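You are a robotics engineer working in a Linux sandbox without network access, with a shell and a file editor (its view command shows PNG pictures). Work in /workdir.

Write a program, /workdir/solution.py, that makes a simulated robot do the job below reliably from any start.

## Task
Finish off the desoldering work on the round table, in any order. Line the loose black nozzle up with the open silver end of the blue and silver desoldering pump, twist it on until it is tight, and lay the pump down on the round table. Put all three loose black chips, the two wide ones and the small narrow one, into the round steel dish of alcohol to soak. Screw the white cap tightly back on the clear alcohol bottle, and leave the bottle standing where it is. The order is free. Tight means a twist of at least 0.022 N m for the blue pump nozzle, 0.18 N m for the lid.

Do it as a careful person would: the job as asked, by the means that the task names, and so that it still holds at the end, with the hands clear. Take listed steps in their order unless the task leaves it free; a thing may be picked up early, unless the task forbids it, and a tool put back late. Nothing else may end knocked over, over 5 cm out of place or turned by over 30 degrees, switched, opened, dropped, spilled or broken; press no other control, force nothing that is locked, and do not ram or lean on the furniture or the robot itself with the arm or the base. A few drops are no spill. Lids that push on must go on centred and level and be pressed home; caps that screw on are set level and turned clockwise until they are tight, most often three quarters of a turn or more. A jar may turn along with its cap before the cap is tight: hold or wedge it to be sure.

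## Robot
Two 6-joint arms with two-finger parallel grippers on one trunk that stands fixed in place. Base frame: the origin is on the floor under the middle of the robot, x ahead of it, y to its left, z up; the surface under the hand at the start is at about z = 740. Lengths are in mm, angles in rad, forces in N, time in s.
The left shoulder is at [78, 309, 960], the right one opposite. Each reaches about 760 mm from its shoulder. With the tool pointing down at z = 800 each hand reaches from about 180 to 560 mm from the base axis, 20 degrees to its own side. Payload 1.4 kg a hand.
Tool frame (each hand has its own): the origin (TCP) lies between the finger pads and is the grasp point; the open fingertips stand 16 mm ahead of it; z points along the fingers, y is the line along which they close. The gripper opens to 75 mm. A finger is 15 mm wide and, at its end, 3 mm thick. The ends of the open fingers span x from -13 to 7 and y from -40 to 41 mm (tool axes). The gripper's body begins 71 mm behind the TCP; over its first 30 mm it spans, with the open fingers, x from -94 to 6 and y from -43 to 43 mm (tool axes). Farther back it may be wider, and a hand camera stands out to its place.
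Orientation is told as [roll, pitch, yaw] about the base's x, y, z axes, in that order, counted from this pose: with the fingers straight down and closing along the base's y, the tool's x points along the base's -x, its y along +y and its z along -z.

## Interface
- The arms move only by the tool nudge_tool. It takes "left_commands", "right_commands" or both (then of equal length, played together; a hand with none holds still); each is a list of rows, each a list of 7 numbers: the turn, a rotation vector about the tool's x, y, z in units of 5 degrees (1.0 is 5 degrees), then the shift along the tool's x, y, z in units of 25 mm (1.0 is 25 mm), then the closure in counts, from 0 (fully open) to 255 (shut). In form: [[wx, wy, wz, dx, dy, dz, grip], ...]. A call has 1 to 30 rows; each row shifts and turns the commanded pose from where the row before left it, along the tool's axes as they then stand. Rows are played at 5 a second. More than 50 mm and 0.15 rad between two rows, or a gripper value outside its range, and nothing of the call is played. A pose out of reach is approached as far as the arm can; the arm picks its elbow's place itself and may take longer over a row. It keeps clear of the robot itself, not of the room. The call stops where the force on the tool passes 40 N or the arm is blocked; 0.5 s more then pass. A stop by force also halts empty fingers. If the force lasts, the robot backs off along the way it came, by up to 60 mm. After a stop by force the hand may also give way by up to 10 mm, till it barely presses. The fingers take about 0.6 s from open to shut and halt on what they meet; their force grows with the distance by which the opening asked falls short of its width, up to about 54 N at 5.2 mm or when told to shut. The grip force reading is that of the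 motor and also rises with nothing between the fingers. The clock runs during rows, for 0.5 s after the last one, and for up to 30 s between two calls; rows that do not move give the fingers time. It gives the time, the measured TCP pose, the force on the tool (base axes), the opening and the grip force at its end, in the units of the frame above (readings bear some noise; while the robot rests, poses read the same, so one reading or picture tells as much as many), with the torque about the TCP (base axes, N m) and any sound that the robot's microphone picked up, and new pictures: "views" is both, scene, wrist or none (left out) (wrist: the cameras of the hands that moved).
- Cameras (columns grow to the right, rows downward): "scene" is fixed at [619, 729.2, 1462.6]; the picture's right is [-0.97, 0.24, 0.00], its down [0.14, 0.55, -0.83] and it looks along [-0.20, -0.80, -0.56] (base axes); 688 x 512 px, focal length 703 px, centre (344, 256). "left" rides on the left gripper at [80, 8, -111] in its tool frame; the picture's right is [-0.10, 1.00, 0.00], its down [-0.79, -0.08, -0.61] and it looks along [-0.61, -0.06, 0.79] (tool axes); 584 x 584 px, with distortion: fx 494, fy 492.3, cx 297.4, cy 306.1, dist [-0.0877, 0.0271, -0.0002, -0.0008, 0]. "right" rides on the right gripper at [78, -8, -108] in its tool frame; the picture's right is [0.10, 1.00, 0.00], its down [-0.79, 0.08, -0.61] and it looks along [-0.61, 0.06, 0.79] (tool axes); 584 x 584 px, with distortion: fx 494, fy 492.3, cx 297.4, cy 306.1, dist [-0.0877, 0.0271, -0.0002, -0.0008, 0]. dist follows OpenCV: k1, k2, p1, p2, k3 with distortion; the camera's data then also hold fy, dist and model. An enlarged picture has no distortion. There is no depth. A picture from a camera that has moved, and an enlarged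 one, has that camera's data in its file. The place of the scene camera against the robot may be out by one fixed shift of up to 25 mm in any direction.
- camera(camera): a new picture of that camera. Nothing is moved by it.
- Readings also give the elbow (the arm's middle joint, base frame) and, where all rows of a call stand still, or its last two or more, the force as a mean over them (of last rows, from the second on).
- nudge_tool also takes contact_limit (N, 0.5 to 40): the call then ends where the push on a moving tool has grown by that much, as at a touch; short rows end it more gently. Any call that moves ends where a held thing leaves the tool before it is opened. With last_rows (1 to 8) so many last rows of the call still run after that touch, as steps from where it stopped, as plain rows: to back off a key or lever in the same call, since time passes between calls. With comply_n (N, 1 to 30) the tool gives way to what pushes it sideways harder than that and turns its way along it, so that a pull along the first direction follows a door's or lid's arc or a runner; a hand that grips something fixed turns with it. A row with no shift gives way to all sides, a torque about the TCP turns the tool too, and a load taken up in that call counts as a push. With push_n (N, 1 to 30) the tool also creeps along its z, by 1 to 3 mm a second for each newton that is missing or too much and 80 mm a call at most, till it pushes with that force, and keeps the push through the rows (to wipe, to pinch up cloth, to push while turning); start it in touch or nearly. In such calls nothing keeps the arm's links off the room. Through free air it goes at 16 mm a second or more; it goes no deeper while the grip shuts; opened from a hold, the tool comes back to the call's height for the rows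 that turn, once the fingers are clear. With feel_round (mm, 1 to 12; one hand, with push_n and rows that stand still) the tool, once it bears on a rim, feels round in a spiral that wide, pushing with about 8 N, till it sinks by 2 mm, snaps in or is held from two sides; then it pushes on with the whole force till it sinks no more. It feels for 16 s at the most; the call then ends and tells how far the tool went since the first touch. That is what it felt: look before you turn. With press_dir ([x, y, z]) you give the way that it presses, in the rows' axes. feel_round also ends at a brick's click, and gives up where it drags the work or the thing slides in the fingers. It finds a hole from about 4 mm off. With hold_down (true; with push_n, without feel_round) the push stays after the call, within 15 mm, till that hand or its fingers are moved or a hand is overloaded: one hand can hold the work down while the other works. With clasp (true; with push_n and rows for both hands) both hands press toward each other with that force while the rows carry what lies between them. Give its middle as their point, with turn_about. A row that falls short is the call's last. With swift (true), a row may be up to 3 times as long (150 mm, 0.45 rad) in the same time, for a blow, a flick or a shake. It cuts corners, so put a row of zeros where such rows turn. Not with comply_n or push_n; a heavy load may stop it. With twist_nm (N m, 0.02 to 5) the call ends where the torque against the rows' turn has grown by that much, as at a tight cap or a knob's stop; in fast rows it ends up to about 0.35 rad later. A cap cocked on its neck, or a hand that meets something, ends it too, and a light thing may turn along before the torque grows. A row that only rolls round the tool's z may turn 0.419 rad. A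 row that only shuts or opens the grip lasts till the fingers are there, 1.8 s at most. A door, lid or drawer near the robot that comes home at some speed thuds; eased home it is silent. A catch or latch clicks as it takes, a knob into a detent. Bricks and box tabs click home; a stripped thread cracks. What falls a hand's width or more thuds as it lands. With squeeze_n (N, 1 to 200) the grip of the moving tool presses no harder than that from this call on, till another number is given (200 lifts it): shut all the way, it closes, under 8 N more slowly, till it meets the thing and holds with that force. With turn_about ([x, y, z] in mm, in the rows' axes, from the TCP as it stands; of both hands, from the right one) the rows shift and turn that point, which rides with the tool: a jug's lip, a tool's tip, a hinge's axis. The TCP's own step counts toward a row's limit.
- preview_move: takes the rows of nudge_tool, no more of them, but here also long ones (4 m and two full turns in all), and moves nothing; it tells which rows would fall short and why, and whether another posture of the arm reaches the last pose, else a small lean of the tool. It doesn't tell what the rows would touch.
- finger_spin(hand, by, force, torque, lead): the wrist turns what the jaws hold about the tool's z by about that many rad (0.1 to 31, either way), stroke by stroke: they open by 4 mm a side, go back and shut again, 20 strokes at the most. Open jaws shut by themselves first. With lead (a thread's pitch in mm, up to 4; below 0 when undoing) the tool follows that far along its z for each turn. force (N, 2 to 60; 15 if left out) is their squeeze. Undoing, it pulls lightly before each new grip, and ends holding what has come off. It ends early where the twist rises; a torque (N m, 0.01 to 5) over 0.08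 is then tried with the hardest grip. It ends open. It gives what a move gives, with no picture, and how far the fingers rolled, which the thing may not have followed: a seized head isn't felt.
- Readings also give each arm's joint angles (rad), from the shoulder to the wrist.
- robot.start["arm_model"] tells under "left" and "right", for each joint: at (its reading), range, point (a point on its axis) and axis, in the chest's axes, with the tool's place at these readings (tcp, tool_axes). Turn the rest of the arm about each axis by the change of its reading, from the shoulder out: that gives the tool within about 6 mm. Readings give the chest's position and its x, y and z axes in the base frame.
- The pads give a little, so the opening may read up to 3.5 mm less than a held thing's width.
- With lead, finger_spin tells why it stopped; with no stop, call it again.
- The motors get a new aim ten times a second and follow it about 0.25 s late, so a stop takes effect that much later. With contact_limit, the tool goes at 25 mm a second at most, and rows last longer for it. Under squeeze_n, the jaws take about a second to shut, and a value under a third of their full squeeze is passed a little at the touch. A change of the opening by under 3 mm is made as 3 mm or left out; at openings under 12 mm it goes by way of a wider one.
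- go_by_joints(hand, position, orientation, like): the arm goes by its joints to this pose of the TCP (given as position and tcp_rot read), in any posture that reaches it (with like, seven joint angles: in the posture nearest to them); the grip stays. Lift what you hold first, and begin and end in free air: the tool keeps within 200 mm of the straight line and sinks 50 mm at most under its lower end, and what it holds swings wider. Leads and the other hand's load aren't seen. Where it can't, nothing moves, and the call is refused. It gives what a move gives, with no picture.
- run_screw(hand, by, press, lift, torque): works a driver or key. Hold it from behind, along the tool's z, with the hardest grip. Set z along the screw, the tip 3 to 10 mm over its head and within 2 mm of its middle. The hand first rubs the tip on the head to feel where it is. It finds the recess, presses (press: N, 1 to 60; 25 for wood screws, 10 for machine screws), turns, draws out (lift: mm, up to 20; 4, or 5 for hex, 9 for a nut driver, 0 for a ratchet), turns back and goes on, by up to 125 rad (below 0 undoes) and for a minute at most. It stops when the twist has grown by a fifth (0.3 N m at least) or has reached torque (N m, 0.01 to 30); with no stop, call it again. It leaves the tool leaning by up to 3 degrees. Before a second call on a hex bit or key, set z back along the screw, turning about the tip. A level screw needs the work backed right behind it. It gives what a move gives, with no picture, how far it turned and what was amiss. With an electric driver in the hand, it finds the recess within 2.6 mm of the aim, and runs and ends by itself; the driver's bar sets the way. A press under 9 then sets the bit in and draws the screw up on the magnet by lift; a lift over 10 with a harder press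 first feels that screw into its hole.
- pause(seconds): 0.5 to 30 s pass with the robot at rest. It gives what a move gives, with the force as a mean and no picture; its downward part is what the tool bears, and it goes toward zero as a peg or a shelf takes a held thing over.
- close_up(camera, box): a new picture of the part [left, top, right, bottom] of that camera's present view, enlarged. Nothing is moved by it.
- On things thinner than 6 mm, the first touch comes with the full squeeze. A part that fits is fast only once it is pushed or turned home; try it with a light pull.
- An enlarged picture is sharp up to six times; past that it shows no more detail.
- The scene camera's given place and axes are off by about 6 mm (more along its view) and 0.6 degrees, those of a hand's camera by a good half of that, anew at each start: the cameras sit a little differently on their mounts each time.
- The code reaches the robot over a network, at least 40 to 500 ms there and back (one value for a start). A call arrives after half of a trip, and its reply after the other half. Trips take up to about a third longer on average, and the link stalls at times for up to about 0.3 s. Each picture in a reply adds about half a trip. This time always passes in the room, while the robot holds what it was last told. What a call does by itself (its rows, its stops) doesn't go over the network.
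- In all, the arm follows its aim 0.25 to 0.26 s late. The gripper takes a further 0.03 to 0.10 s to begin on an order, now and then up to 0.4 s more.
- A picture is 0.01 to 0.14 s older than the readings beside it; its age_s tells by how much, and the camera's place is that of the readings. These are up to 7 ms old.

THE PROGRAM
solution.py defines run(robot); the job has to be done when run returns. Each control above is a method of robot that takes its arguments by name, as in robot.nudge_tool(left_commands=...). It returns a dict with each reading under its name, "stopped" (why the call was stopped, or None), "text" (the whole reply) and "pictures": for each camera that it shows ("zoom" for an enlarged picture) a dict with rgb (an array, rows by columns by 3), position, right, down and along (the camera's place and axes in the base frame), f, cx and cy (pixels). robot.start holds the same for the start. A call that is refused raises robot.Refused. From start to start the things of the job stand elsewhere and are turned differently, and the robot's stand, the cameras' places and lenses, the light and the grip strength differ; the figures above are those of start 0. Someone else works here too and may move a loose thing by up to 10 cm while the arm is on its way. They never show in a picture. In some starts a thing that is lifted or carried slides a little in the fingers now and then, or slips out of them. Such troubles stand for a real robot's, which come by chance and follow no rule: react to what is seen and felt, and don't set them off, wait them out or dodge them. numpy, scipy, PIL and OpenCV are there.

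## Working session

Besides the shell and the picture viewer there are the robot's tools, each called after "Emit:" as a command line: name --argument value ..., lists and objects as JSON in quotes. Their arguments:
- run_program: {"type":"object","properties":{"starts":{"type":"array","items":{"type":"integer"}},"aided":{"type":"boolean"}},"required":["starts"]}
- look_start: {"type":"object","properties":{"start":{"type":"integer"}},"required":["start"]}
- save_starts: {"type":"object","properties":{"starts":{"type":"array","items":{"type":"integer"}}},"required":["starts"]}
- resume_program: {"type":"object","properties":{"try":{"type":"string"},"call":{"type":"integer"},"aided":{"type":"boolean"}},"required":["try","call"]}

Start 0 reads:
time_s: 0.0
left_position: [279.7, 437.8, 1016.4]
left_tcp_rot: [0.011, -0.002, 0.007]
left_force: [0.4, -0.3, -0.1]
left_moment: [-0.02, 0.04, 0.0]
left_grip_width: 74.9
left_grip_force: 0.0
left_joint angles: [-0.478, 0.099, 0.0, 1.576, 1.459, 1.58, -0.469]
left_elbow: [100.9, 321.0, 1223.0]
right_position: [328.0, -219.5, 984.6]
right_tcp_rot: [0.005, -0.002, 0.0]
right_force: [-0.4, 0.0, 0.0]
right_moment: [-0.01, -0.01, 0.01]
right_grip_width: 74.9
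right_grip_force: 0.1
right_joint angles: [0.251, 0.188, 0.0, 1.6, 1.349, 1.566, 0.251]
right_elbow: [127.0, -283.2, 1219.0]
chest position: [-0.1, -0.1, 960.1]
chest axes: [[1.0, 0.0, 0.0], [0.0, 1.0, 0.0], [0.0, 0.0, 1.0]]
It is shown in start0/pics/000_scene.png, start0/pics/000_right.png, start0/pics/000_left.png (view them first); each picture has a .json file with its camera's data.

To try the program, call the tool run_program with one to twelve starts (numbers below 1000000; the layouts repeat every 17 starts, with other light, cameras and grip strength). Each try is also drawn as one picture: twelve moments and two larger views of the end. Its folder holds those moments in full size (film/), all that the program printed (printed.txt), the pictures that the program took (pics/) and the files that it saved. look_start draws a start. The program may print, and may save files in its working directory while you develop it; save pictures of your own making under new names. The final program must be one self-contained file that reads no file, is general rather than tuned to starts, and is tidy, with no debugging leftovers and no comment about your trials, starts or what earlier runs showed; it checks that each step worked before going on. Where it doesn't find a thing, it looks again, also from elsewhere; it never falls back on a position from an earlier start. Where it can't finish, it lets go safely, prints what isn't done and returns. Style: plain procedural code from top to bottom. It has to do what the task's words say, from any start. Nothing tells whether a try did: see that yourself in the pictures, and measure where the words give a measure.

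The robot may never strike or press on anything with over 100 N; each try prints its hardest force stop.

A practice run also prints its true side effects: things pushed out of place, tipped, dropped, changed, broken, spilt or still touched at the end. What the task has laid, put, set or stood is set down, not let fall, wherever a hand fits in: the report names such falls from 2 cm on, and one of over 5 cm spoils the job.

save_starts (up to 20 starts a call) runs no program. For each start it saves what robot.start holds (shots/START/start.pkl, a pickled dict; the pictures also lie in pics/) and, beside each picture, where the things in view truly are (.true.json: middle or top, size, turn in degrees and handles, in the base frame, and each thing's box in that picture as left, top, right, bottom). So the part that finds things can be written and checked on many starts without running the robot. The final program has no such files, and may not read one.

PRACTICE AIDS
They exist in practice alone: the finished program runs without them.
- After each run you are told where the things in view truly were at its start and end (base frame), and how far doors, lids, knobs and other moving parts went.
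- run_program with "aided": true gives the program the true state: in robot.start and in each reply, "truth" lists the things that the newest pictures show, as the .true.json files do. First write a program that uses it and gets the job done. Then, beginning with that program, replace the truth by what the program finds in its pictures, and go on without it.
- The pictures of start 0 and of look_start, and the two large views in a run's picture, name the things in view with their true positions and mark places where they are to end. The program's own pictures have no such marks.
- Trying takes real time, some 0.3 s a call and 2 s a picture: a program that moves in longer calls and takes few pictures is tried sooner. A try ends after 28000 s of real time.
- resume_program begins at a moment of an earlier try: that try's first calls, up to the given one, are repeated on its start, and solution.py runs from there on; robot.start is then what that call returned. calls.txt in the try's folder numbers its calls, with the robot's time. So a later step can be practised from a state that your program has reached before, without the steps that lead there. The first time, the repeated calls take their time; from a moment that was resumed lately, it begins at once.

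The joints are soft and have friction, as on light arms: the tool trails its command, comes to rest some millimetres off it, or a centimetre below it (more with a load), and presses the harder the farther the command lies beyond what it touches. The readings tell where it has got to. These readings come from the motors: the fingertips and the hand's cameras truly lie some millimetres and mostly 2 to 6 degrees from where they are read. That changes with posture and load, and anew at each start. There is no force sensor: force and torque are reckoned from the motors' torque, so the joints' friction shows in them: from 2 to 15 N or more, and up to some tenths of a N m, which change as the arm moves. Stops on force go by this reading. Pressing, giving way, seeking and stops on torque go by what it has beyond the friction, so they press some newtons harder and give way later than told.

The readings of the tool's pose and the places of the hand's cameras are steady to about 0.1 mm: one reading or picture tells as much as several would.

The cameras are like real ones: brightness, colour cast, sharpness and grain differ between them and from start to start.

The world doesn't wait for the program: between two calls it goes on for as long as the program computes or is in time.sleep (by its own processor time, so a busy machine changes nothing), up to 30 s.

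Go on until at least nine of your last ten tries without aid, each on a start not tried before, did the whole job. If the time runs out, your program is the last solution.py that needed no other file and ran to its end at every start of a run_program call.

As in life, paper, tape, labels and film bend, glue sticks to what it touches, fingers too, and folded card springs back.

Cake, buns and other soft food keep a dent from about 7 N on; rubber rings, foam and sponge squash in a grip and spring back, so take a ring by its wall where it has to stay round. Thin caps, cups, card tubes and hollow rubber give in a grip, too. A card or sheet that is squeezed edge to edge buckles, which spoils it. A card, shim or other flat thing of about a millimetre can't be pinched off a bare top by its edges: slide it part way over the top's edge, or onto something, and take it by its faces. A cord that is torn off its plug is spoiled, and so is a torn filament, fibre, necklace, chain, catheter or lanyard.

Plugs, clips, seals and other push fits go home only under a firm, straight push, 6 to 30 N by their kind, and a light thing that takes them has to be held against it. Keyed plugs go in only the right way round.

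```bash
cd /workdir; ls -laR . | head -50; cat start0/pics/*.json; nproc; free -g; python3 -c "import cv2, scipy, numpy, sys; print(cv2.__version__, scipy.__version__, numpy.__version__, sys.version)"; pip list 2>/dev/null
```

```text
.:
total 16
drwxr-xr-x  4 agent agent 4096 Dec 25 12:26 .
drwxr-xr-x 22 root  root  4096 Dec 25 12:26 ..
drwxr-xr-x  2 agent agent 4096 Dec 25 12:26 pics
drwxr-xr-x  3 agent agent 4096 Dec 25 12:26 start0

./pics:
total 8
drwxr-xr-x 2 agent agent 4096 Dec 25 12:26 .
drwxr-xr-x 4 agent agent 4096 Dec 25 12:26 ..

./start0:
total 12
drwxr-xr-x 3 agent agent 4096 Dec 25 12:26 .
drwxr-xr-x 4 agent agent 4096 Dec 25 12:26 ..
drwxr-xr-x 2 agent agent 4096 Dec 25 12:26 pics

./start0/pics:
total 1460
drwxr-xr-x 2 agent agent   4096 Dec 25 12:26 .
drwxr-xr-x 3 agent agent   4096 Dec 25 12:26 ..
-rw-r--r-- 1 agent agent    277 Jan  1  1970 000_left.json
-rw-r--r-- 1 agent agent 430774 Jan  1  1970 000_left.png
-rw-r--r-- 1 agent agent    276 Jan  1  1970 000_right.json
-rw-r--r-- 1 agent agent 457434 Jan  1  1970 000_right.png
-rw-r--r-- 1 agent agent    196 Jan  1  1970 000_scene.json
-rw-r--r-- 1 agent agent 578432 Jan  1  1970 000_scene.png
{"position": [199.1, 444.0, 1127.0], "right": [0.0916, 0.9958, 0.0096], "down": [0.7869, -0.0782, 0.6121], "along": [0.6102, -0.0485, -0.7907], "f": 494.0, "cx": 297.4, "cy": 306.1, "fy": 492.3, "dist": [-0.0877, 0.0271, -0.0002, -0.0008, 0], "model": "radial", "age_s": 0.078}{"position": [249.4, -228.2, 1092.6], "right": [-0.096, 0.9953, 0.0034], "down": [0.7864, 0.0738, 0.6133], "along": [0.6102, 0.0617, -0.7899], "f": 494.0, "cx": 297.4, "cy": 306.1, "fy": 492.3, "dist": [-0.0877, 0.0271, -0.0002, -0.0008, 0], "model": "radial", "age_s": 0.077}{"position": [619.0, 729.2, 1462.6], "right": [-0.9702, 0.2424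, 0.0], "down": [0.1364, 0.5457, -0.8268], "along": [-0.2004, -0.8021, -0.5625], "f": 703.4, "cx": 344.0, "cy": 256.0, "age_s": 0.085}2
               total        used        free      shared  buff/cache   available
Mem:               3           0           3           0           0           3
Swap:              0           0           0
4.12.0 1.16.1 2.3.5 3.13.15 (main, Aug  5 2026, 12:25:43) [GCC 15.3.0]
```

View /workdir/start0/pics/000_scene.png

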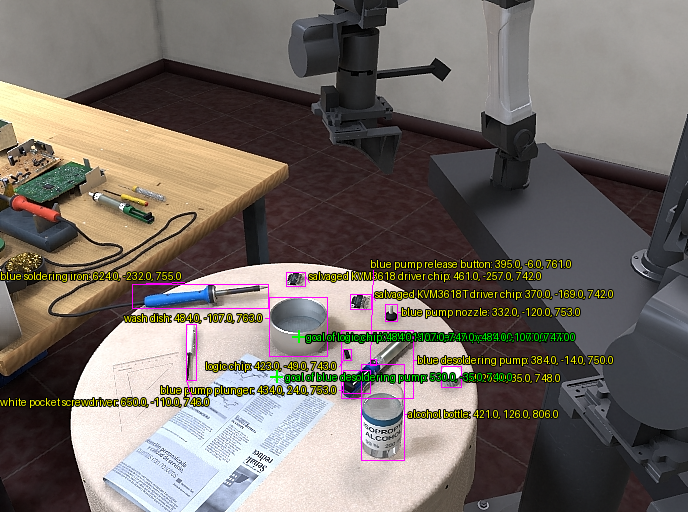

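View /workdir/start0/pics/000_right.png

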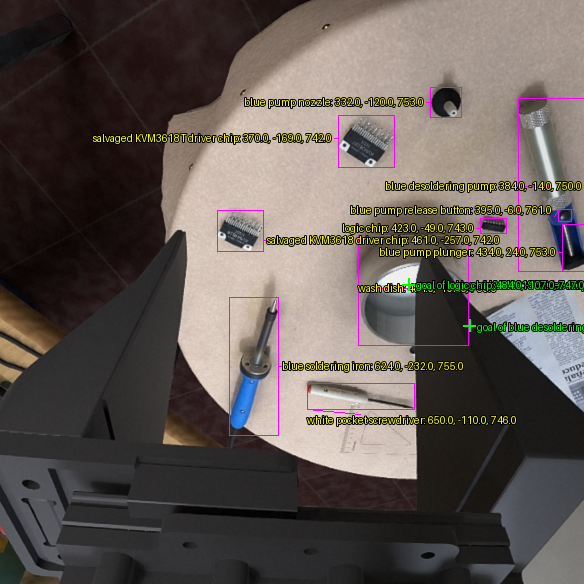

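View /workdir/start0/pics/000_left.png

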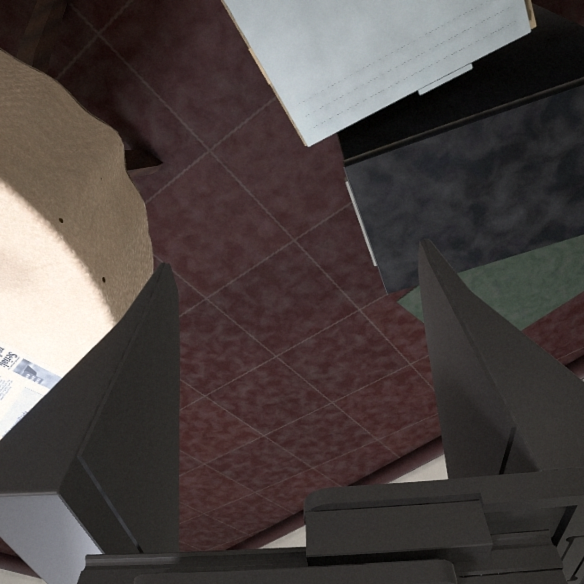

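Emit:
save_starts --starts '[0,1,2,3,4,5,6,7,8,9,10,11,12,13,14,15,16]'

```text
shots/0: start.pkl, pics/000_scene.true.json, pics/000_right.true.json, pics/000_left.true.json
shots/1: start.pkl, pics/000_scene.true.json, pics/000_right.true.json, pics/000_left.true.json
shots/2: start.pkl, pics/000_scene.true.json, pics/000_right.true.json, pics/000_left.true.json
shots/3: start.pkl, pics/000_scene.true.json, pics/000_right.true.json, pics/000_left.true.json
shots/4: start.pkl, pics/000_scene.true.json, pics/000_right.true.json, pics/000_left.true.json
shots/5: start.pkl, pics/000_scene.true.json, pics/000_right.true.json, pics/000_left.true.json
shots/6: start.pkl, pics/000_scene.true.json, pics/000_right.true.json, pics/000_left.true.json
shots/7: start.pkl, pics/000_scene.true.json, pics/000_right.true.json, pics/000_left.true.json
shots/8: start.pkl, pics/000_scene.true.json, pics/000_right.true.json, pics/000_left.true.json
shots/9: start.pkl, pics/000_scene.true.json, pics/000_right.true.json, pics/000_left.true.json
shots/10: start.pkl, pics/000_scene.true.json, pics/000_right.true.json, pics/000_left.true.json
shots/11: start.pkl, pics/000_scene.true.json, pics/000_right.true.json, pics/000_left.true.json
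shots/12: start.pkl, pics/000_scene.true.json, pics/000_right.true.json, pics/000_left.true.json
shots/13: start.pkl, pics/000_scene.true.json, pics/000_right.true.json, pics/000_left.true.json
shots/14: start.pkl, pics/000_scene.true.json, pics/000_right.true.json, pics/000_left.true.json
shots/15: start.pkl, pics/000_scene.true.json, pics/000_right.true.json, pics/000_left.true.json
shots/16: start.pkl, pics/000_scene.true.json, pics/000_right.true.json, pics/000_left.true.json
```

```bash
cd /workdir; ls -R shots/0; cat shots/0/pics/000_scene.true.json; echo; cat shots/0/pics/000_right.true.json; python3 -c "
import pickle
s=pickle.load(open('shots/0/start.pkl','rb'))
for k,v in s.items():
    if k=='pictures':
        for c,p in v.items(): print(c,{a:(b if a!='rgb' else b.shape) for a,b in p.items()})
    else: print(k,repr(v))
"
```

```text
shots/0:
pics
start.pkl

shots/0/pics:
000_left.json
000_left.png
000_left.true.json
000_right.json
000_right.png
000_right.true.json
000_scene.json
000_scene.png
000_scene.true.json
{"time_s": 0.0, "things": [{"name": "alcohol bottle", "centre": [421.0, 126.0, 806.0], "size": [52.0, 52.0, 133.0], "yaw": 173.0, "tilt": 0, "foot_top_z": [740.0, 873.0], "box": [361, 364, 404, 460]}, {"name": "salvaged KVM3618T driver chip", "centre": [370.0, -169.0, 742.0], "size": [31.0, 28.0, 5.0], "yaw": -114.0, "tilt": 0, "foot_top_z": [740.0, 745.0], "box": [350, 294, 371, 309]}, {"name": "wash dish", "centre": [484.0, -107.0, 763.0], "size": [88.0, 86.0, 46.0], "yaw": 86.0, "tilt": 0, "foot_top_z": [740.0, 786.0], "box": [269, 297, 327, 356]}, {"name": "salvaged KVM3618 driver chip", "centre": [461.0, -257.0, 742.0], "size": [31.0, 28.0, 5.0], "yaw": -111.0, "tilt": 0, "foot_top_z": [740.0, 745.0], "box": [286, 272, 305, 286]}, {"name": "logic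 chip", "centre": [423.0, -49.0, 743.0], "size": [19.0, 8.0, 6.0], "yaw": 88.0, "tilt": 0, "foot_top_z": [740.0, 746.0], "box": [343, 349, 351, 360]}, {"name": "blue desoldering pump", "centre": [384.0, -14.0, 750.0], "size": [20.0, 20.0, 153.0], "yaw": -52.0, "tilt": 90, "foot_top_z": [739.0, 760.0], "box": [341, 330, 413, 398]}, {"name": "round table", "top": [530.0, -35.0, 740.0], "size": [400.0, 400.0], "yaw": -45.0}, {"name": "blue pump nozzle", "centre": [332.0, -120.0, 753.0], "size": [20.0, 20.0, 27.0], "yaw": -45.0, "tilt": 0, "foot_top_z": [740.0, 767.0], "box": [385, 304, 397, 321]}, {"name": "blue pump release button", "centre": [395.0, -6.0, 761.0], "handles": [[395.0, -6.0, 763.0]], "moves": "slides", "axis": [0.01, 0.0, -1.0], "now": -0.0, "shut_open": [0.0, 2.0], "box": [370, 359, 376, 365]}, {"name": "lid", "centre": [290.0, 35.0, 748.0], "size": [28.0, 28.0, 16.0], "yaw": -45.0, "tilt": 0, "foot_top_z": [740.0, 756.0], "box": [441, 366, 461, 387]}, {"name": "blue pump plunger", "centre": [434.0, 24.0, 753.0], "handles": [[441.0, 30.0, 756.0]], "moves": "slides", "axis": [-0.79, -0.61, -0.01], "now": -0.0, "shut_open": [0.0, 26.0], "box": [343, 370, 370, 393]}, {"name": "blue soldering iron", "centre": [624.0, -232.0, 755.0], "size": [31.0, 31.0, 224.0], "yaw": -97.0, "tilt": 86, "foot_top_z": [732.0, 777.0], "box": [132, 284, 268, 308]}, {"name": "white pocket screwdriver", "centre": [650.0, -110.0, 746.0], "size": [13.0, 11.0, 123.0], "yaw": 174.0, "tilt": 90, "foot_top_z": [740.0, 751.0], "box": [186, 324, 196, 380]}]}
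{"time_s": 0.0, "things": [{"name": "alcohol bottle", "centre": [421.0, 126.0, 806.0], "size": [52.0, 52.0, 133.0], "yaw": 173.0, "tilt": 0, "foot_top_z": [740.0, 873.0]}, {"name": "salvaged KVM3618T driver chip", "centre": [370.0, -169.0, 742.0], "size": [31.0, 28.0, 5.0], "yaw": -114.0, "tilt": 0, "foot_top_z": [740.0, 745.0], "box": [338, 115, 394, 167]}, {"name": "wash dish", "centre": [484.0, -107.0, 763.0], "size": [88.0, 86.0, 46.0], "yaw": 86.0, "tilt": 0, "foot_top_z": [740.0, 786.0], "box": [358, 235, 468, 345]}, {"name": "salvaged KVM3618 driver chip", "centre": [461.0, -257.0, 742.0], "size": [31.0, 28.0, 5.0], "yaw": -111.0, "tilt": 0, "foot_top_z": [740.0, 745.0], "box": [217, 210, 263, 251]}, {"name": "logic chip", "centre": [423.0, -49.0, 743.0], "size": [19.0, 8.0, 6.0], "yaw": 88.0, "tilt": 0, "foot_top_z": [740.0, 746.0], "box": [480, 218, 506, 233]}, {"name": "blue desoldering pump", "centre": [384.0, -14.0, 750.0], "size": [20.0, 20.0, 153.0], "yaw": -52.0, "tilt": 90, "foot_top_z": [739.0, 760.0], "box": [518, 98, 585, 271]}, {"name": "round table", "top": [530.0, -35.0, 740.0], "size": [400.0, 400.0], "yaw": -45.0}, {"name": "blue pump nozzle", "centre": [332.0, -120.0, 753.0], "size": [20.0, 20.0, 27.0], "yaw": -45.0, "tilt": 0, "foot_top_z": [740.0, 767.0], "box": [430, 87, 461, 117]}, {"name": "blue pump release button", "centre": [395.0, -6.0, 761.0], "handles": [[395.0, -6.0, 763.0]], "moves": "slides", "axis": [0.01, 0.0, -1.0], "now": -0.0, "shut_open": [0.0, 2.0], "box": [558, 209, 571, 221]}, {"name": "lid", "centre": [290.0, 35.0, 748.0], "size": [28.0, 28.0, 16.0], "yaw": -45.0, "tilt": 0, "foot_top_z": [740.0, 756.0]}, {"name": "blue pump plunger", "centre": [434.0, 24.0, 753.0], "handles": [[441.0, 30.0, 756.0]], "moves": "slides", "axis":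 [-0.79, -0.61, -0.01], "now": -0.0, "shut_open": [0.0, 26.0], "box": [562, 224, 589, 271]}, {"name": "blue soldering iron", "centre": [624.0, -232.0, 755.0], "size": [31.0, 31.0, 224.0], "yaw": -97.0, "tilt": 86, "foot_top_z": [732.0, 777.0], "box": [229, 297, 278, 435]}, {"name": "white pocket screwdriver", "centre": [650.0, -110.0, 746.0], "size": [13.0, 11.0, 123.0], "yaw": 174.0, "tilt": 90, "foot_top_z": [740.0, 751.0], "box": [307, 383, 414, 409]}]}stopped None
text 'time_s: 0.0\nleft_position: [279.7, 437.8, 1016.4]\nleft_tcp_rot: [0.011, -0.002, 0.007]\nleft_force: [0.4, -0.3, -0.1]\nleft_moment: [-0.02, 0.04, 0.0]\nleft_grip_width: 74.9\nleft_grip_force: 0.0\nleft_joint angles: [-0.478, 0.099, 0.0, 1.576, 1.459, 1.58, -0.469]\nleft_elbow: [100.9, 321.0, 1223.0]\nright_position: [328.0, -219.5, 984.6]\nright_tcp_rot: [0.005, -0.002, 0.0]\nright_force: [-0.4, 0.0, 0.0]\nright_moment: [-0.01, -0.01, 0.01]\nright_grip_width: 74.9\nright_grip_force: 0.1\nright_joint angles: [0.251, 0.188, 0.0, 1.6, 1.349, 1.566, 0.251]\nright_elbow: [127.0, -283.2, 1219.0]\nchest position: [-0.1, -0.1, 960.1]\nchest axes: [[1.0, 0.0, 0.0], [0.0, 1.0, 0.0], [0.0, 0.0, 1.0]]'
time_s 0.0
left_position [279.7, 437.8, 1016.4]
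left_tcp_rot [0.011, -0.002, 0.007]
left_force [0.4, -0.3, -0.1]
left_moment [-0.02, 0.04, 0.0]
left_grip_width 74.9
left_grip_force 0.0
left_joint angles [-0.478, 0.099, 0.0, 1.576, 1.459, 1.58, -0.469]
left_elbow [100.9, 321.0, 1223.0]
right_position [328.0, -219.5, 984.6]
right_tcp_rot [0.005, -0.002, 0.0]
right_force [-0.4, 0.0, 0.0]
right_moment [-0.01, -0.01, 0.01]
right_grip_width 74.9
right_grip_force 0.1
right_joint angles [0.251, 0.188, 0.0, 1.6, 1.349, 1.566, 0.251]
right_elbow [127.0, -283.2, 1219.0]
chest position [-0.1, -0.1, 960.1]
chest axes [[1.0, 0.0, 0.0], [0.0, 1.0, 0.0], [0.0, 0.0, 1.0]]
scene {'position': array([ 619. ,  729.2, 1462.6]), 'right': array([-0.9702,  0.2424,  0.    ]), 'down': array([ 0.1364,  0.5457, -0.8268]), 'along': array([-0.2004, -0.8021, -0.5625]), 'f': 703.4, 'cx': 344.0, 'cy': 256.0, 'age_s': 0.085, 'rgb': (512, 688, 3)}
right {'position': array([ 249.4, -228.2, 1092.6]), 'right': array([-0.096 ,  0.9953,  0.0034]), 'down': array([0.7864, 0.0738, 0.6133]), 'along': array([ 0.6102,  0.0617, -0.7899]), 'f': 494.0, 'cx': 297.4, 'cy': 306.1, 'fy': 492.3, 'dist': array([-0.0877,  0.0271, -0.0002, -0.0008,  0.    ]), 'model': 'radial', 'age_s': 0.077, 'rgb': (584, 584, 3)}
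left {'position': array([ 199.1,  444. , 1127. ]), 'right': array([0.0916, 0.9958, 0.0096]), 'down': array([ 0.7869, -0.0782,  0.6121]), 'along': array([ 0.6102, -0.0485, -0.7907]), 'f': 494.0, 'cx': 297.4, 'cy': 306.1, 'fy': 492.3, 'dist': array([-0.0877,  0.0271, -0.0002, -0.0008,  0.    ]), 'model': 'radial', 'age_s': 0.078, 'rgb': (584, 584, 3)}
arm_model {'left': {'at': [-0.47735, 0.09948, 0.0, 1.57568, 1.45997, 1.5797, -0.47019], 'range': [[-2.58309, 3.01942], [-1.53589, 2.05949], [0.0, 0.0], [0.03491, 3.05433], [-1.53589, 1.53589], [0.03491, 3.10669], [-2.05949, 2.05949]], 'point': [[60.0, 300.0, -40.9], [77.8, 309.2, 0.0], [77.8, 309.2, 0.0], [101.1, 321.2, 262.7], [323.1, 436.0, 296.8], [358.5, 454.4, 223.1], [323.5, 436.7, 187.5]], 'axis': [[0.0, 0.0, -1.0], [-0.4595, 0.8882, 0.0], [0.0, 0.0, 0.0], [-0.4595, 0.8882, 0.0], [-0.4595, 0.8882, 0.0], [0.8882, 0.4595, 0.0064], [-0.0016, -0.0109, 0.9999]], 'slides': [False, False, False, False, False, False, False], 'tcp': [279.7, 437.8, 56.5], 'tool_axes': [[-1.0, -0.0072, -0.0016], [-0.0072, 0.9999, 0.0108], [0.0016, 0.0109, -0.9999]]}, 'right': {'at': [0.25063, 0.18832, 0.0, 1.60134, 1.34914, 1.56626, 0.25098], 'range': [[-2.58309, 3.01942], [-1.53589, 2.05949], [0.0, 0.0], [0.03491, 3.05433], [-1.53589, 1.53589], [0.03491, 3.10669], [-2.05949, 2.05949]], 'point': [[60.0, -300.0, -40.9], [79.4, -295.0, 0.0], [79.4, -295.0, 0.0], [127.2, -282.8, 259.3], [371.5, -220.2, 264.7], [410.0, -210.4, 190.8], [371.8, -220.0, 155.4]], 'axis': [[0.0, 0.0, 1.0], [-0.2481, 0.9687, 0.0], [0.0, 0.0, 0.0], [-0.2481, 0.9687, 0.0], [-0.2481, 0.9687, 0.0], [-0.9687, -0.2481, -0.0028], [0.0016, 0.0051, -1.0]], 'slides': [False, False, False, False, False, False, False], 'tcp': [328.0, -219.3, 24.4], 'tool_axes': [[-1.0, 0.0003, -0.0016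], [0.0002, 1.0, 0.0051], [0.0016, 0.0051, -1.0]]}}
```

```bash
cd /workdir; mkdir -p dev; cat > dev/summ.py <<'E'
import json,pickle,numpy as np,cv2
for s in range(17):
    t=json.load(open(f'shots/{s}/pics/000_scene.true.json'))['things']
    st=pickle.load(open(f'shots/{s}/start.pkl','rb'))
    print('==',s,st['left_position'],st['right_position'],st['chest position'],st['pictures']['scene']['position'],st['pictures']['scene']['along'], st['pictures']['scene']['f'],st['pictures']['left']['f'])
    for o in sorted(t,key=lambda o:o['name']):
        print('   ',o['name'][:30].ljust(30),o.get('centre',o.get('top')),o.get('size'),o.get('yaw'),o.get('tilt'),o.get('axis',''))
ims=[pickle.load(open(f'shots/{s}/start.pkl','rb'))['pictures']['scene']['rgb'][:,:,::-1] for s in range(17)]
for k in range(3):
    g=[ims[i] if i<17 else ims[0]*0 for i in range(6*k,6*k+6)]
    cv2.imwrite(f'dev/m{k}.png',np.vstack([np.hstack(g[:3]),np.hstack(g[3:])]))
E
python3 dev/summ.py
```

```text
== 0 [279.7, 437.8, 1016.4] [328.0, -219.5, 984.6] [-0.1, -0.1, 960.1] [ 619.   729.2 1462.6] [-0.2004 -0.8021 -0.5625] 703.4 494.0
    alcohol bottle                 [421.0, 126.0, 806.0] [52.0, 52.0, 133.0] 173.0 0 
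    blue desoldering pump          [384.0, -14.0, 750.0] [20.0, 20.0, 153.0] -52.0 90 
    blue pump nozzle               [332.0, -120.0, 753.0] [20.0, 20.0, 27.0] -45.0 0 
    blue pump plunger              [434.0, 24.0, 753.0] None None None [-0.79, -0.61, -0.01]
    blue pump release button       [395.0, -6.0, 761.0] None None None [0.01, 0.0, -1.0]
    blue soldering iron            [624.0, -232.0, 755.0] [31.0, 31.0, 224.0] -97.0 86 
    lid                            [290.0, 35.0, 748.0] [28.0, 28.0, 16.0] -45.0 0 
    logic chip                     [423.0, -49.0, 743.0] [19.0, 8.0, 6.0] 88.0 0 
    round table                    [530.0, -35.0, 740.0] [400.0, 400.0] -45.0 None 
    salvaged KVM3618 driver chip   [461.0, -257.0, 742.0] [31.0, 28.0, 5.0] -111.0 0 
    salvaged KVM3618T driver chip  [370.0, -169.0, 742.0] [31.0, 28.0, 5.0] -114.0 0 
    wash dish                      [484.0, -107.0, 763.0] [88.0, 86.0, 46.0] 86.0 0 
    white pocket screwdriver       [650.0, -110.0, 746.0] [13.0, 11.0, 123.0] 174.0 90 
== 1 [274.7, 444.1, 1024.0] [296.0, -148.9, 984.3] [0.1, 0.0, 960.0] [ 521.9  664.2 1603. ] [-0.1067 -0.7051 -0.701 ] 696.6 494.0
    alcohol bottle                 [423.0, 144.0, 806.0] [52.0, 52.0, 133.0] -93.0 0 
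    blue desoldering pump          [419.0, 21.0, 750.0] [20.0, 20.0, 153.0] -52.0 90 
    blue pump nozzle               [368.0, -85.0, 753.0] [20.0, 20.0, 27.0] -45.0 0 
    blue pump plunger              [469.0, 60.0, 753.0] None None None [-0.79, -0.61, -0.01]
    blue pump release button       [430.0, 30.0, 761.0] None None None [0.01, 0.0, -1.0]
    lid                            [325.0, 71.0, 748.0] [28.0, 28.0, 16.0] -45.0 0 
    logic chip                     [513.0, -216.0, 743.0] [19.0, 8.0, 6.0] -60.0 0 
    round table                    [566.0, 0.0, 740.0] [400.0, 400.0] -45.0 None 
    salvaged KVM3618 driver chip   [546.0, -265.0, 742.0] [31.0, 28.0, 5.0] 69.0 0 
    salvaged KVM3618T driver chip  [436.0, -72.0, 742.0] [31.0, 28.0, 5.0] 137.0 0 
    wash dish                      [523.0, -94.0, 763.0] [88.0, 86.0, 46.0] 147.0 0 
== 2 [261.0, 460.9, 1010.6] [302.4, -137.7, 984.3] [-0.0, -0.2, 960.1] [ 617.3 -668.6 1345.1] [-0.235   0.8143 -0.5307] 648.7 494.0
    alcohol bottle                 [402.0, 195.0, 806.0] [52.0, 52.0, 133.0] 1.0 0 
    blue desoldering pump          [348.0, 21.0, 750.0] [20.0, 20.0, 153.0] -52.0 90 
    blue pump nozzle               [297.0, -85.0, 753.0] [20.0, 20.0, 27.0] -45.0 0 
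    blue pump plunger              [399.0, 60.0, 753.0] None None None [-0.79, -0.61, -0.01]
    blue pump release button       [360.0, 30.0, 761.0] None None None [0.01, 0.0, -1.0]
    blue soldering iron            [588.0, -197.0, 755.0] [31.0, 31.0, 224.0] -97.0 86 
    lid                            [255.0, 71.0, 748.0] [28.0, 28.0, 16.0] -45.0 0 
    logic chip                     [383.0, -3.0, 743.0] [19.0, 8.0, 6.0] -127.0 0 
    newspaper                      [586.0, 100.0, 744.0] None None None 
    round table                    [495.0, 0.0, 740.0] [400.0, 400.0] -45.0 None 
    salvaged KVM3618 driver chip   [408.0, -202.0, 742.0] [31.0, 28.0, 5.0] -112.0 0 
    salvaged KVM3618T driver chip  [372.0, -81.0, 742.0] [31.0, 28.0, 5.0] 101.0 0 
    wash dish                      [481.0, -99.0, 763.0] [88.0, 86.0, 46.0] -45.0 0 
    white pocket screwdriver       [615.0, -74.0, 746.0] [13.0, 11.0, 123.0] 174.0 90 
== 3 [257.8, 472.3, 983.1] [262.5, -78.8, 984.6] [0.1, 0.1, 960.0] [1104.   124.9 1460.6] [-0.7001  0.0091 -0.714 ] 512.9 494.0
    alcohol bottle                 [450.0, 205.0, 806.0] [52.0, 52.0, 133.0] -102.0 0 
    blue desoldering pump          [384.0, 56.0, 750.0] [20.0, 20.0, 153.0] -52.0 90 
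    blue pump nozzle               [332.0, -49.0, 753.0] [20.0, 20.0, 27.0] -45.0 0 
    blue pump plunger              [434.0, 95.0, 753.0] None None None [-0.79, -0.61, -0.01]
    blue pump release button       [395.0, 65.0, 761.0] None None None [0.01, 0.0, -1.0]
    blue soldering iron            [624.0, -161.0, 755.0] [31.0, 31.0, 224.0] -97.0 86 
    lid                            [290.0, 106.0, 748.0] [28.0, 28.0, 16.0] -45.0 0 
    logic chip                     [454.0, -115.0, 743.0] [19.0, 8.0, 6.0] 163.0 0 
    round table                    [530.0, 35.0, 740.0] [400.0, 400.0] -45.0 None 
    salvaged KVM3618 driver chip   [482.0, -188.0, 742.0] [31.0, 28.0, 5.0] -61.0 0 
    salvaged KVM3618T driver chip  [406.0, -97.0, 742.0] [31.0, 28.0, 5.0] -119.0 0 
    wash dish                      [465.0, 6.0, 763.0] [88.0, 86.0, 46.0] 49.0 0 
    white pocket screwdriver       [650.0, -39.0, 746.0] [13.0, 11.0, 123.0] 174.0 90 
== 4 [284.2, 429.6, 983.0] [331.3, -214.8, 984.8] [-0.0, -0.0, 960.0] [ 914.8   94.6 1646.5] [-0.493  -0.1207 -0.8616] 514.6 494.0
    alcohol bottle                 [402.0, 99.0, 806.0] [52.0, 52.0, 133.0] 107.0 0 
    blue desoldering pump          [384.0, -14.0, 750.0] [20.0, 20.0, 153.0] -52.0 90 
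    blue pump nozzle               [332.0, -120.0, 753.0] [20.0, 20.0, 27.0] -45.0 0 
    blue pump plunger              [434.0, 24.0, 753.0] None None None [-0.79, -0.61, -0.01]
    blue pump release button       [395.0, -6.0, 761.0] None None None [0.01, 0.0, -1.0]
    blue soldering iron            [624.0, -232.0, 755.0] [31.0, 31.0, 224.0] -97.0 86 
    lid                            [290.0, 35.0, 748.0] [28.0, 28.0, 16.0] -45.0 0 
    logic chip                     [431.0, -86.0, 743.0] [19.0, 8.0, 6.0] 40.0 0 
    round table                    [530.0, -35.0, 740.0] [400.0, 400.0] -45.0 None 
    salvaged KVM3618 driver chip   [492.0, -262.0, 742.0] [31.0, 28.0, 5.0] -46.0 0 
    salvaged KVM3618T driver chip  [404.0, -201.0, 742.0] [31.0, 28.0, 5.0] 105.0 0 
    wash dish                      [462.0, -148.0, 763.0] [88.0, 86.0, 46.0] 52.0 0 
    white pocket screwdriver       [650.0, -110.0, 746.0] [13.0, 11.0, 123.0] 174.0 90 
== 5 [261.1, 466.7, 983.1] [318.4, -102.1, 984.8] [-0.1, 0.1, 959.9] [ 900.8 -493.5 1363.2] [-0.5179  0.6338 -0.5746] 607.1 494.0
    alcohol bottle                 [449.0, 230.0, 806.0] [52.0, 52.0, 133.0] -18.0 0 
    blue desoldering pump          [384.0, 56.0, 750.0] [20.0, 20.0, 153.0] -52.0 90 
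    blue pump nozzle               [332.0, -49.0, 753.0] [20.0, 20.0, 27.0] -45.0 0 
    blue pump plunger              [434.0, 95.0, 753.0] None None None [-0.79, -0.61, -0.01]
    blue pump release button       [395.0, 65.0, 761.0] None None None [0.01, 0.0, -1.0]
    blue soldering iron            [624.0, -161.0, 755.0] [31.0, 31.0, 224.0] -97.0 86 
    lid                            [290.0, 106.0, 748.0] [28.0, 28.0, 16.0] -45.0 0 
    logic chip                     [476.0, -128.0, 743.0] [19.0, 8.0, 6.0] 124.0 0 
    round table                    [530.0, 35.0, 740.0] [400.0, 400.0] -45.0 None 
    salvaged KVM3618 driver chip   [470.0, -181.0, 742.0] [31.0, 28.0, 5.0] 121.0 0 
    salvaged KVM3618T driver chip  [506.0, -222.0, 742.0] [31.0, 28.0, 5.0] -103.0 0 
    wash dish                      [437.0, -18.0, 763.0] [88.0, 86.0, 46.0] -132.0 0 
    white pocket screwdriver       [650.0, -39.0, 746.0] [13.0, 11.0, 123.0] 174.0 90 
== 6 [309.5, 126.0, 984.4] [304.6, -133.8, 984.4] [0.1, -0.1, 960.0] [ 634.3  499.  1643.3] [-0.2538 -0.4915 -0.8331] 703.4 494.0
    alcohol bottle                 [415.0, 195.0, 806.0] [52.0, 52.0, 133.0] 32.0 0 
    blue desoldering pump          [384.0, 56.0, 750.0] [20.0, 20.0, 153.0] -52.0 90 
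    blue pump nozzle               [332.0, -49.0, 753.0] [20.0, 20.0, 27.0] -45.0 0 
    blue pump plunger              [434.0, 95.0, 753.0] None None None [-0.79, -0.61, -0.01]
    blue pump release button       [395.0, 65.0, 761.0] None None None [0.01, 0.0, -1.0]
    blue soldering iron            [624.0, -161.0, 755.0] [31.0, 31.0, 224.0] -97.0 86 
    lid                            [290.0, 106.0, 748.0] [28.0, 28.0, 16.0] -45.0 0 
    logic chip                     [374.0, -97.0, 743.0] [19.0, 8.0, 6.0] -66.0 0 
    newspaper                      [621.0, 136.0, 744.0] None None None 
    round table                    [530.0, 36.0, 740.0] [400.0, 400.0] -45.0 None 
    salvaged KVM3618 driver chip   [489.0, -215.0, 742.0] [31.0, 28.0, 5.0] -8.0 0 
    salvaged KVM3618T driver chip  [455.0, -132.0, 742.0] [31.0, 28.0, 5.0] -43.0 0 
    wash dish                      [467.0, -13.0, 763.0] [88.0, 86.0, 46.0] 3.0 0 
    white pocket screwdriver       [650.0, -39.0, 746.0] [13.0, 11.0, 123.0] 174.0 90 
== 7 [269.6, 449.8, 981.8] [284.6, -172.8, 1008.1] [0.1, 0.1, 960.0] [ 778.6  456.6 1661.4] [-0.3486 -0.4588 -0.8173] 703.4 494.0
    alcohol bottle                 [490.0, 129.0, 806.0] [52.0, 52.0, 133.0] 3.0 0 
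    blue desoldering pump          [419.0, 21.0, 750.0] [20.0, 20.0, 153.0] -52.0 90 
    blue pump nozzle               [368.0, -85.0, 753.0] [20.0, 20.0, 27.0] -45.0 0 
    blue pump plunger              [469.0, 60.0, 753.0] None None None [-0.79, -0.61, -0.01]
    blue pump release button       [430.0, 30.0, 761.0] None None None [0.01, 0.0, -1.0]
    lid                            [325.0, 71.0, 748.0] [28.0, 28.0, 16.0] -45.0 0 
    logic chip                     [413.0, -110.0, 743.0] [19.0, 8.0, 6.0] 36.0 0 
    round table                    [566.0, 0.0, 740.0] [400.0, 400.0] -45.0 None 
    salvaged KVM3618 driver chip   [507.0, -225.0, 742.0] [31.0, 28.0, 5.0] -158.0 0 
    salvaged KVM3618T driver chip  [451.0, -67.0, 742.0] [31.0, 28.0, 5.0] 90.0 0 
    wash dish                      [520.0, -107.0, 763.0] [88.0, 86.0, 46.0] -140.0 0 
== 8 [283.9, 436.5, 982.9] [300.1, -143.1, 984.0] [0.0, 0.0, 960.0] [1168.5   23.5 1479.9] [-0.683  -0.0841 -0.7256] 525.2 494.0
    alcohol bottle                 [512.0, 118.0, 806.0] [52.0, 52.0, 133.0] 123.0 0 
    blue desoldering pump          [454.0, -14.0, 750.0] [20.0, 20.0, 153.0] -52.0 90 
    blue pump nozzle               [403.0, -120.0, 753.0] [20.0, 20.0, 27.0] -45.0 0 
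    blue pump plunger              [505.0, 25.0, 753.0] None None None [-0.79, -0.61, -0.01]
    lid                            [361.0, 35.0, 748.0] [28.0, 28.0, 16.0] -45.0 0 
    logic chip                     [499.0, -122.0, 743.0] [19.0, 8.0, 6.0] -137.0 0 
    round table                    [601.0, -35.0, 740.0] [400.0, 400.0] -45.0 None 
    salvaged KVM3618 driver chip   [582.0, -293.0, 742.0] [31.0, 28.0, 5.0] 19.0 0 
    salvaged KVM3618T driver chip  [529.0, -233.0, 742.0] [31.0, 28.0, 5.0] -76.0 0 
    wash dish                      [587.0, -134.0, 763.0] [88.0, 86.0, 46.0] -45.0 0 
== 9 [303.1, 135.7, 1006.6] [259.6, -81.5, 1017.2] [-0.0, 0.0, 960.1] [ 767.9  432.8 1620.2] [-0.3714 -0.4062 -0.8349] 702.2 494.0
    alcohol bottle                 [422.0, 192.0, 806.0] [52.0, 52.0, 133.0] -84.0 0 
    blue desoldering pump          [384.0, 56.0, 750.0] [20.0, 20.0, 153.0] -52.0 90 
    blue pump nozzle               [332.0, -49.0, 753.0] [20.0, 20.0, 27.0] -45.0 0 
    blue pump plunger              [434.0, 95.0, 753.0] None None None [-0.79, -0.61, -0.01]
    blue pump release button       [395.0, 65.0, 761.0] None None None [0.01, 0.0, -1.0]
    lid                            [290.0, 106.0, 748.0] [28.0, 28.0, 16.0] -45.0 0 
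    logic chip                     [448.0, -23.0, 743.0] [19.0, 8.0, 6.0] 6.0 0 
    newspaper                      [621.0, 136.0, 744.0] None None None 
    round table                    [530.0, 36.0, 740.0] [400.0, 400.0] -45.0 None 
    salvaged KVM3618 driver chip   [375.0, -106.0, 742.0] [31.0, 28.0, 5.0] -79.0 0 
    salvaged KVM3618T driver chip  [390.0, -36.0, 742.0] [31.0, 28.0, 5.0] 1.0 0 
    wash dish                      [516.0, -63.0, 763.0] [88.0, 86.0, 46.0] -45.0 0 
== 10 [256.2, 468.7, 980.9] [298.4, -143.4, 983.9] [0.0, 0.0, 959.9] [ 671.2  836.4 1430.8] [-0.197  -0.8303 -0.5214] 703.4 494.0
    alcohol bottle                 [464.0, 187.0, 806.0] [52.0, 52.0, 133.0] 113.0 0 
    blue desoldering pump          [454.0, 56.0, 750.0] [20.0, 20.0, 153.0] -52.0 90 
    blue pump nozzle               [403.0, -49.0, 753.0] [20.0, 20.0, 27.0] -45.0 0 
    blue pump plunger              [505.0, 95.0, 753.0] None None None [-0.79, -0.61, -0.01]
    blue pump release button       [466.0, 65.0, 761.0] None None None [0.01, 0.0, -1.0]
    lid                            [361.0, 106.0, 748.0] [28.0, 28.0, 16.0] -45.0 0 
    logic chip                     [476.0, -22.0, 743.0] [19.0, 8.0, 6.0] 21.0 0 
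    round table                    [601.0, 36.0, 740.0] [400.0, 400.0] -45.0 None 
    salvaged KVM3618 driver chip   [511.0, -172.0, 742.0] [31.0, 28.0, 5.0] 9.0 0 
    salvaged KVM3618T driver chip  [459.0, -117.0, 742.0] [31.0, 28.0, 5.0] 94.0 0 
    wash dish                      [542.0, -50.0, 763.0] [88.0, 86.0, 46.0] 130.0 0 
== 11 [306.3, 129.1, 984.8] [255.8, -93.7, 1028.2] [0.2, 0.0, 959.9] [ 530.7 -718.9 1405.9] [-0.1005  0.8312 -0.5468] 657.6 494.0
    alcohol bottle                 [385.0, 107.0, 806.0] [52.0, 52.0, 133.0] -52.0 0 
    blue desoldering pump          [419.0, 21.0, 750.0] [20.0, 20.0, 153.0] -52.0 90 
    blue pump nozzle               [368.0, -85.0, 753.0] [20.0, 20.0, 27.0] -45.0 0 
    blue pump plunger              [469.0, 60.0, 753.0] None None None [-0.79, -0.61, -0.01]
    blue pump release button       [430.0, 30.0, 761.0] None None None [0.01, 0.0, -1.0]
    lid                            [325.0, 71.0, 748.0] [28.0, 28.0, 16.0] -45.0 0 
    logic chip                     [334.0, -51.0, 743.0] [19.0, 8.0, 6.0] -13.0 0 
    newspaper                      [657.0, 100.0, 744.0] None None None 
    round table                    [566.0, 0.0, 740.0] [400.0, 400.0] -45.0 None 
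    salvaged KVM3618 driver chip   [401.0, -125.0, 742.0] [31.0, 28.0, 5.0] -158.0 0 
    salvaged KVM3618T driver chip  [419.0, -53.0, 742.0] [31.0, 28.0, 5.0] 50.0 0 
    wash dish                      [504.0, -76.0, 763.0] [88.0, 86.0, 46.0] -157.0 0 
== 12 [280.2, 437.7, 983.1] [289.1, -167.0, 1008.6] [0.1, 0.1, 960.0] [ 432.5  622.9 1609.2] [-0.0545 -0.6743 -0.7364] 696.2 494.0
    alcohol bottle                 [473.0, 158.0, 806.0] [52.0, 52.0, 133.0] -89.0 0 
    blue desoldering pump          [384.0, -14.0, 750.0] [20.0, 20.0, 153.0] -52.0 90 
    blue pump nozzle               [332.0, -120.0, 753.0] [20.0, 20.0, 27.0] -45.0 0 
    blue pump plunger              [434.0, 24.0, 753.0] None None None [-0.79, -0.61, -0.01]
    blue pump release button       [395.0, -6.0, 761.0] None None None [0.01, 0.0, -1.0]
    blue soldering iron            [624.0, -232.0, 755.0] [31.0, 31.0, 224.0] -97.0 86 
    lid                            [290.0, 35.0, 748.0] [28.0, 28.0, 16.0] -45.0 0 
    logic chip                     [385.0, -139.0, 743.0] [19.0, 8.0, 6.0] 55.0 0 
    round table                    [530.0, -35.0, 740.0] [400.0, 400.0] -45.0 None 
    salvaged KVM3618 driver chip   [452.0, -245.0, 742.0] [31.0, 28.0, 5.0] -88.0 0 
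    salvaged KVM3618T driver chip  [423.0, -198.0, 742.0] [31.0, 28.0, 5.0] -39.0 0 
    wash dish                      [490.0, -101.0, 763.0] [88.0, 86.0, 46.0] 24.0 0 
    white pocket screwdriver       [650.0, -110.0, 746.0] [13.0, 11.0, 123.0] 174.0 90 
== 13 [237.8, 485.1, 1026.8] [312.2, -116.3, 985.0] [0.1, -0.1, 959.9] [ 980.8 -328.  1460.5] [-0.5732  0.4496 -0.6851] 557.6 494.0
    alcohol bottle                 [496.0, 276.0, 806.0] [52.0, 52.0, 133.0] 62.0 0 
    blue desoldering pump          [419.0, 92.0, 750.0] [20.0, 20.0, 153.0] -52.0 90 
    blue pump nozzle               [368.0, -14.0, 753.0] [20.0, 20.0, 27.0] -45.0 0 
    blue pump plunger              [469.0, 130.0, 753.0] None None None [-0.79, -0.61, -0.01]
    blue pump release button       [430.0, 100.0, 761.0] None None None [0.01, 0.0, -1.0]
    blue soldering iron            [659.0, -126.0, 755.0] [31.0, 31.0, 224.0] -97.0 86 
    lid                            [325.0, 141.0, 748.0] [28.0, 28.0, 16.0] -45.0 0 
    logic chip                     [512.0, -86.0, 743.0] [19.0, 8.0, 6.0] -45.0 0 
    round table                    [566.0, 71.0, 740.0] [400.0, 400.0] -45.0 None 
    salvaged KVM3618 driver chip   [502.0, -129.0, 742.0] [31.0, 28.0, 5.0] 48.0 0 
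    salvaged KVM3618T driver chip  [509.0, 40.0, 742.0] [31.0, 28.0, 5.0] -158.0 0 
    wash dish                      [552.0, -28.0, 763.0] [88.0, 86.0, 46.0] -45.0 0 
    white pocket screwdriver       [686.0, -4.0, 746.0] [13.0, 11.0, 123.0] 174.0 90 
== 14 [299.5, 144.4, 1018.9] [285.4, -171.2, 1032.3] [0.0, 0.0, 960.0] [ 852.3 -537.8 1353.6] [-0.4292  0.7077 -0.5613] 621.9 494.0
    alcohol bottle                 [359.0, 146.0, 806.0] [52.0, 52.0, 133.0] 79.0 0 
    blue desoldering pump          [348.0, 21.0, 750.0] [20.0, 20.0, 153.0] -52.0 90 
    blue pump nozzle               [297.0, -85.0, 753.0] [20.0, 20.0, 27.0] -45.0 0 
    blue pump plunger              [399.0, 60.0, 753.0] None None None [-0.79, -0.61, -0.01]
    blue pump release button       [360.0, 30.0, 761.0] None None None [0.01, 0.0, -1.0]
    blue soldering iron            [588.0, -197.0, 755.0] [31.0, 31.0, 224.0] -97.0 86 
    lid                            [255.0, 71.0, 748.0] [28.0, 28.0, 16.0] -45.0 0 
    logic chip                     [417.0, -20.0, 743.0] [19.0, 8.0, 6.0] -144.0 0 
    newspaper                      [586.0, 100.0, 744.0] None None None 
    round table                    [495.0, 0.0, 740.0] [400.0, 400.0] -45.0 None 
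    salvaged KVM3618 driver chip   [365.0, -86.0, 742.0] [31.0, 28.0, 5.0] 135.0 0 
    salvaged KVM3618T driver chip  [448.0, -232.0, 742.0] [31.0, 28.0, 5.0] 119.0 0 
    wash dish                      [481.0, -99.0, 763.0] [88.0, 86.0, 46.0] -45.0 0 
    white pocket screwdriver       [615.0, -75.0, 746.0] [13.0, 11.0, 123.0] 174.0 90 
== 15 [282.5, 433.9, 982.1] [299.8, -145.2, 1026.3] [-0.0, 0.1, 960.1] [ 429.9  648.4 1618.8] [ 0.0183 -0.7118 -0.7021] 703.4 494.0
    alcohol bottle                 [429.0, 79.0, 806.0] [52.0, 52.0, 133.0] -91.0 0 
    blue desoldering pump          [454.0, -14.0, 750.0] [20.0, 20.0, 153.0] -52.0 90 
    blue pump nozzle               [403.0, -120.0, 753.0] [20.0, 20.0, 27.0] -45.0 0 
    blue pump plunger              [505.0, 24.0, 753.0] None None None [-0.79, -0.61, -0.01]
    blue pump release button       [466.0, -6.0, 761.0] None None None [0.01, 0.0, -1.0]
    lid                            [361.0, 35.0, 748.0] [28.0, 28.0, 16.0] -45.0 0 
    logic chip                     [485.0, -115.0, 743.0] [19.0, 8.0, 6.0] 151.0 0 
    round table                    [601.0, -35.0, 740.0] [400.0, 400.0] -45.0 None 
    salvaged KVM3618 driver chip   [554.0, -282.0, 742.0] [31.0, 28.0, 5.0] -151.0 0 
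    salvaged KVM3618T driver chip  [509.0, -164.0, 742.0] [31.0, 28.0, 5.0] 127.0 0 
    wash dish                      [574.0, -100.0, 763.0] [88.0, 86.0, 46.0] -127.0 0 
== 16 [276.2, 439.9, 981.7] [292.8, -159.8, 984.1] [-0.1, -0.1, 960.1] [ 906.1 -584.6 1397.1] [-0.4332  0.6778 -0.5941] 635.2 494.0
    alcohol bottle                 [486.0, 133.0, 806.0] [52.0, 52.0, 133.0] 60.0 0 
    blue desoldering pump          [454.0, -14.0, 750.0] [20.0, 20.0, 153.0] -52.0 90 
    blue pump nozzle               [403.0, -120.0, 753.0] [20.0, 20.0, 27.0] -45.0 0 
    blue pump plunger              [505.0, 25.0, 753.0] None None None [-0.79, -0.61, -0.01]
    blue pump release button       [466.0, -5.0, 761.0] None None None [0.01, 0.0, -1.0]
    lid                            [361.0, 35.0, 748.0] [28.0, 28.0, 16.0] -45.0 0 
    logic chip                     [467.0, -138.0, 743.0] [19.0, 8.0, 6.0] -41.0 0 
    round table                    [601.0, -35.0, 740.0] [400.0, 400.0] -45.0 None 
    salvaged KVM3618 driver chip   [538.0, -263.0, 742.0] [31.0, 28.0, 5.0] -148.0 0 
    salvaged KVM3618T driver chip  [589.0, -140.0, 742.0] [31.0, 28.0, 5.0] -146.0 0 
    wash dish                      [513.0, -82.0, 763.0] [88.0, 86.0, 46.0] 52.0 0 
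```

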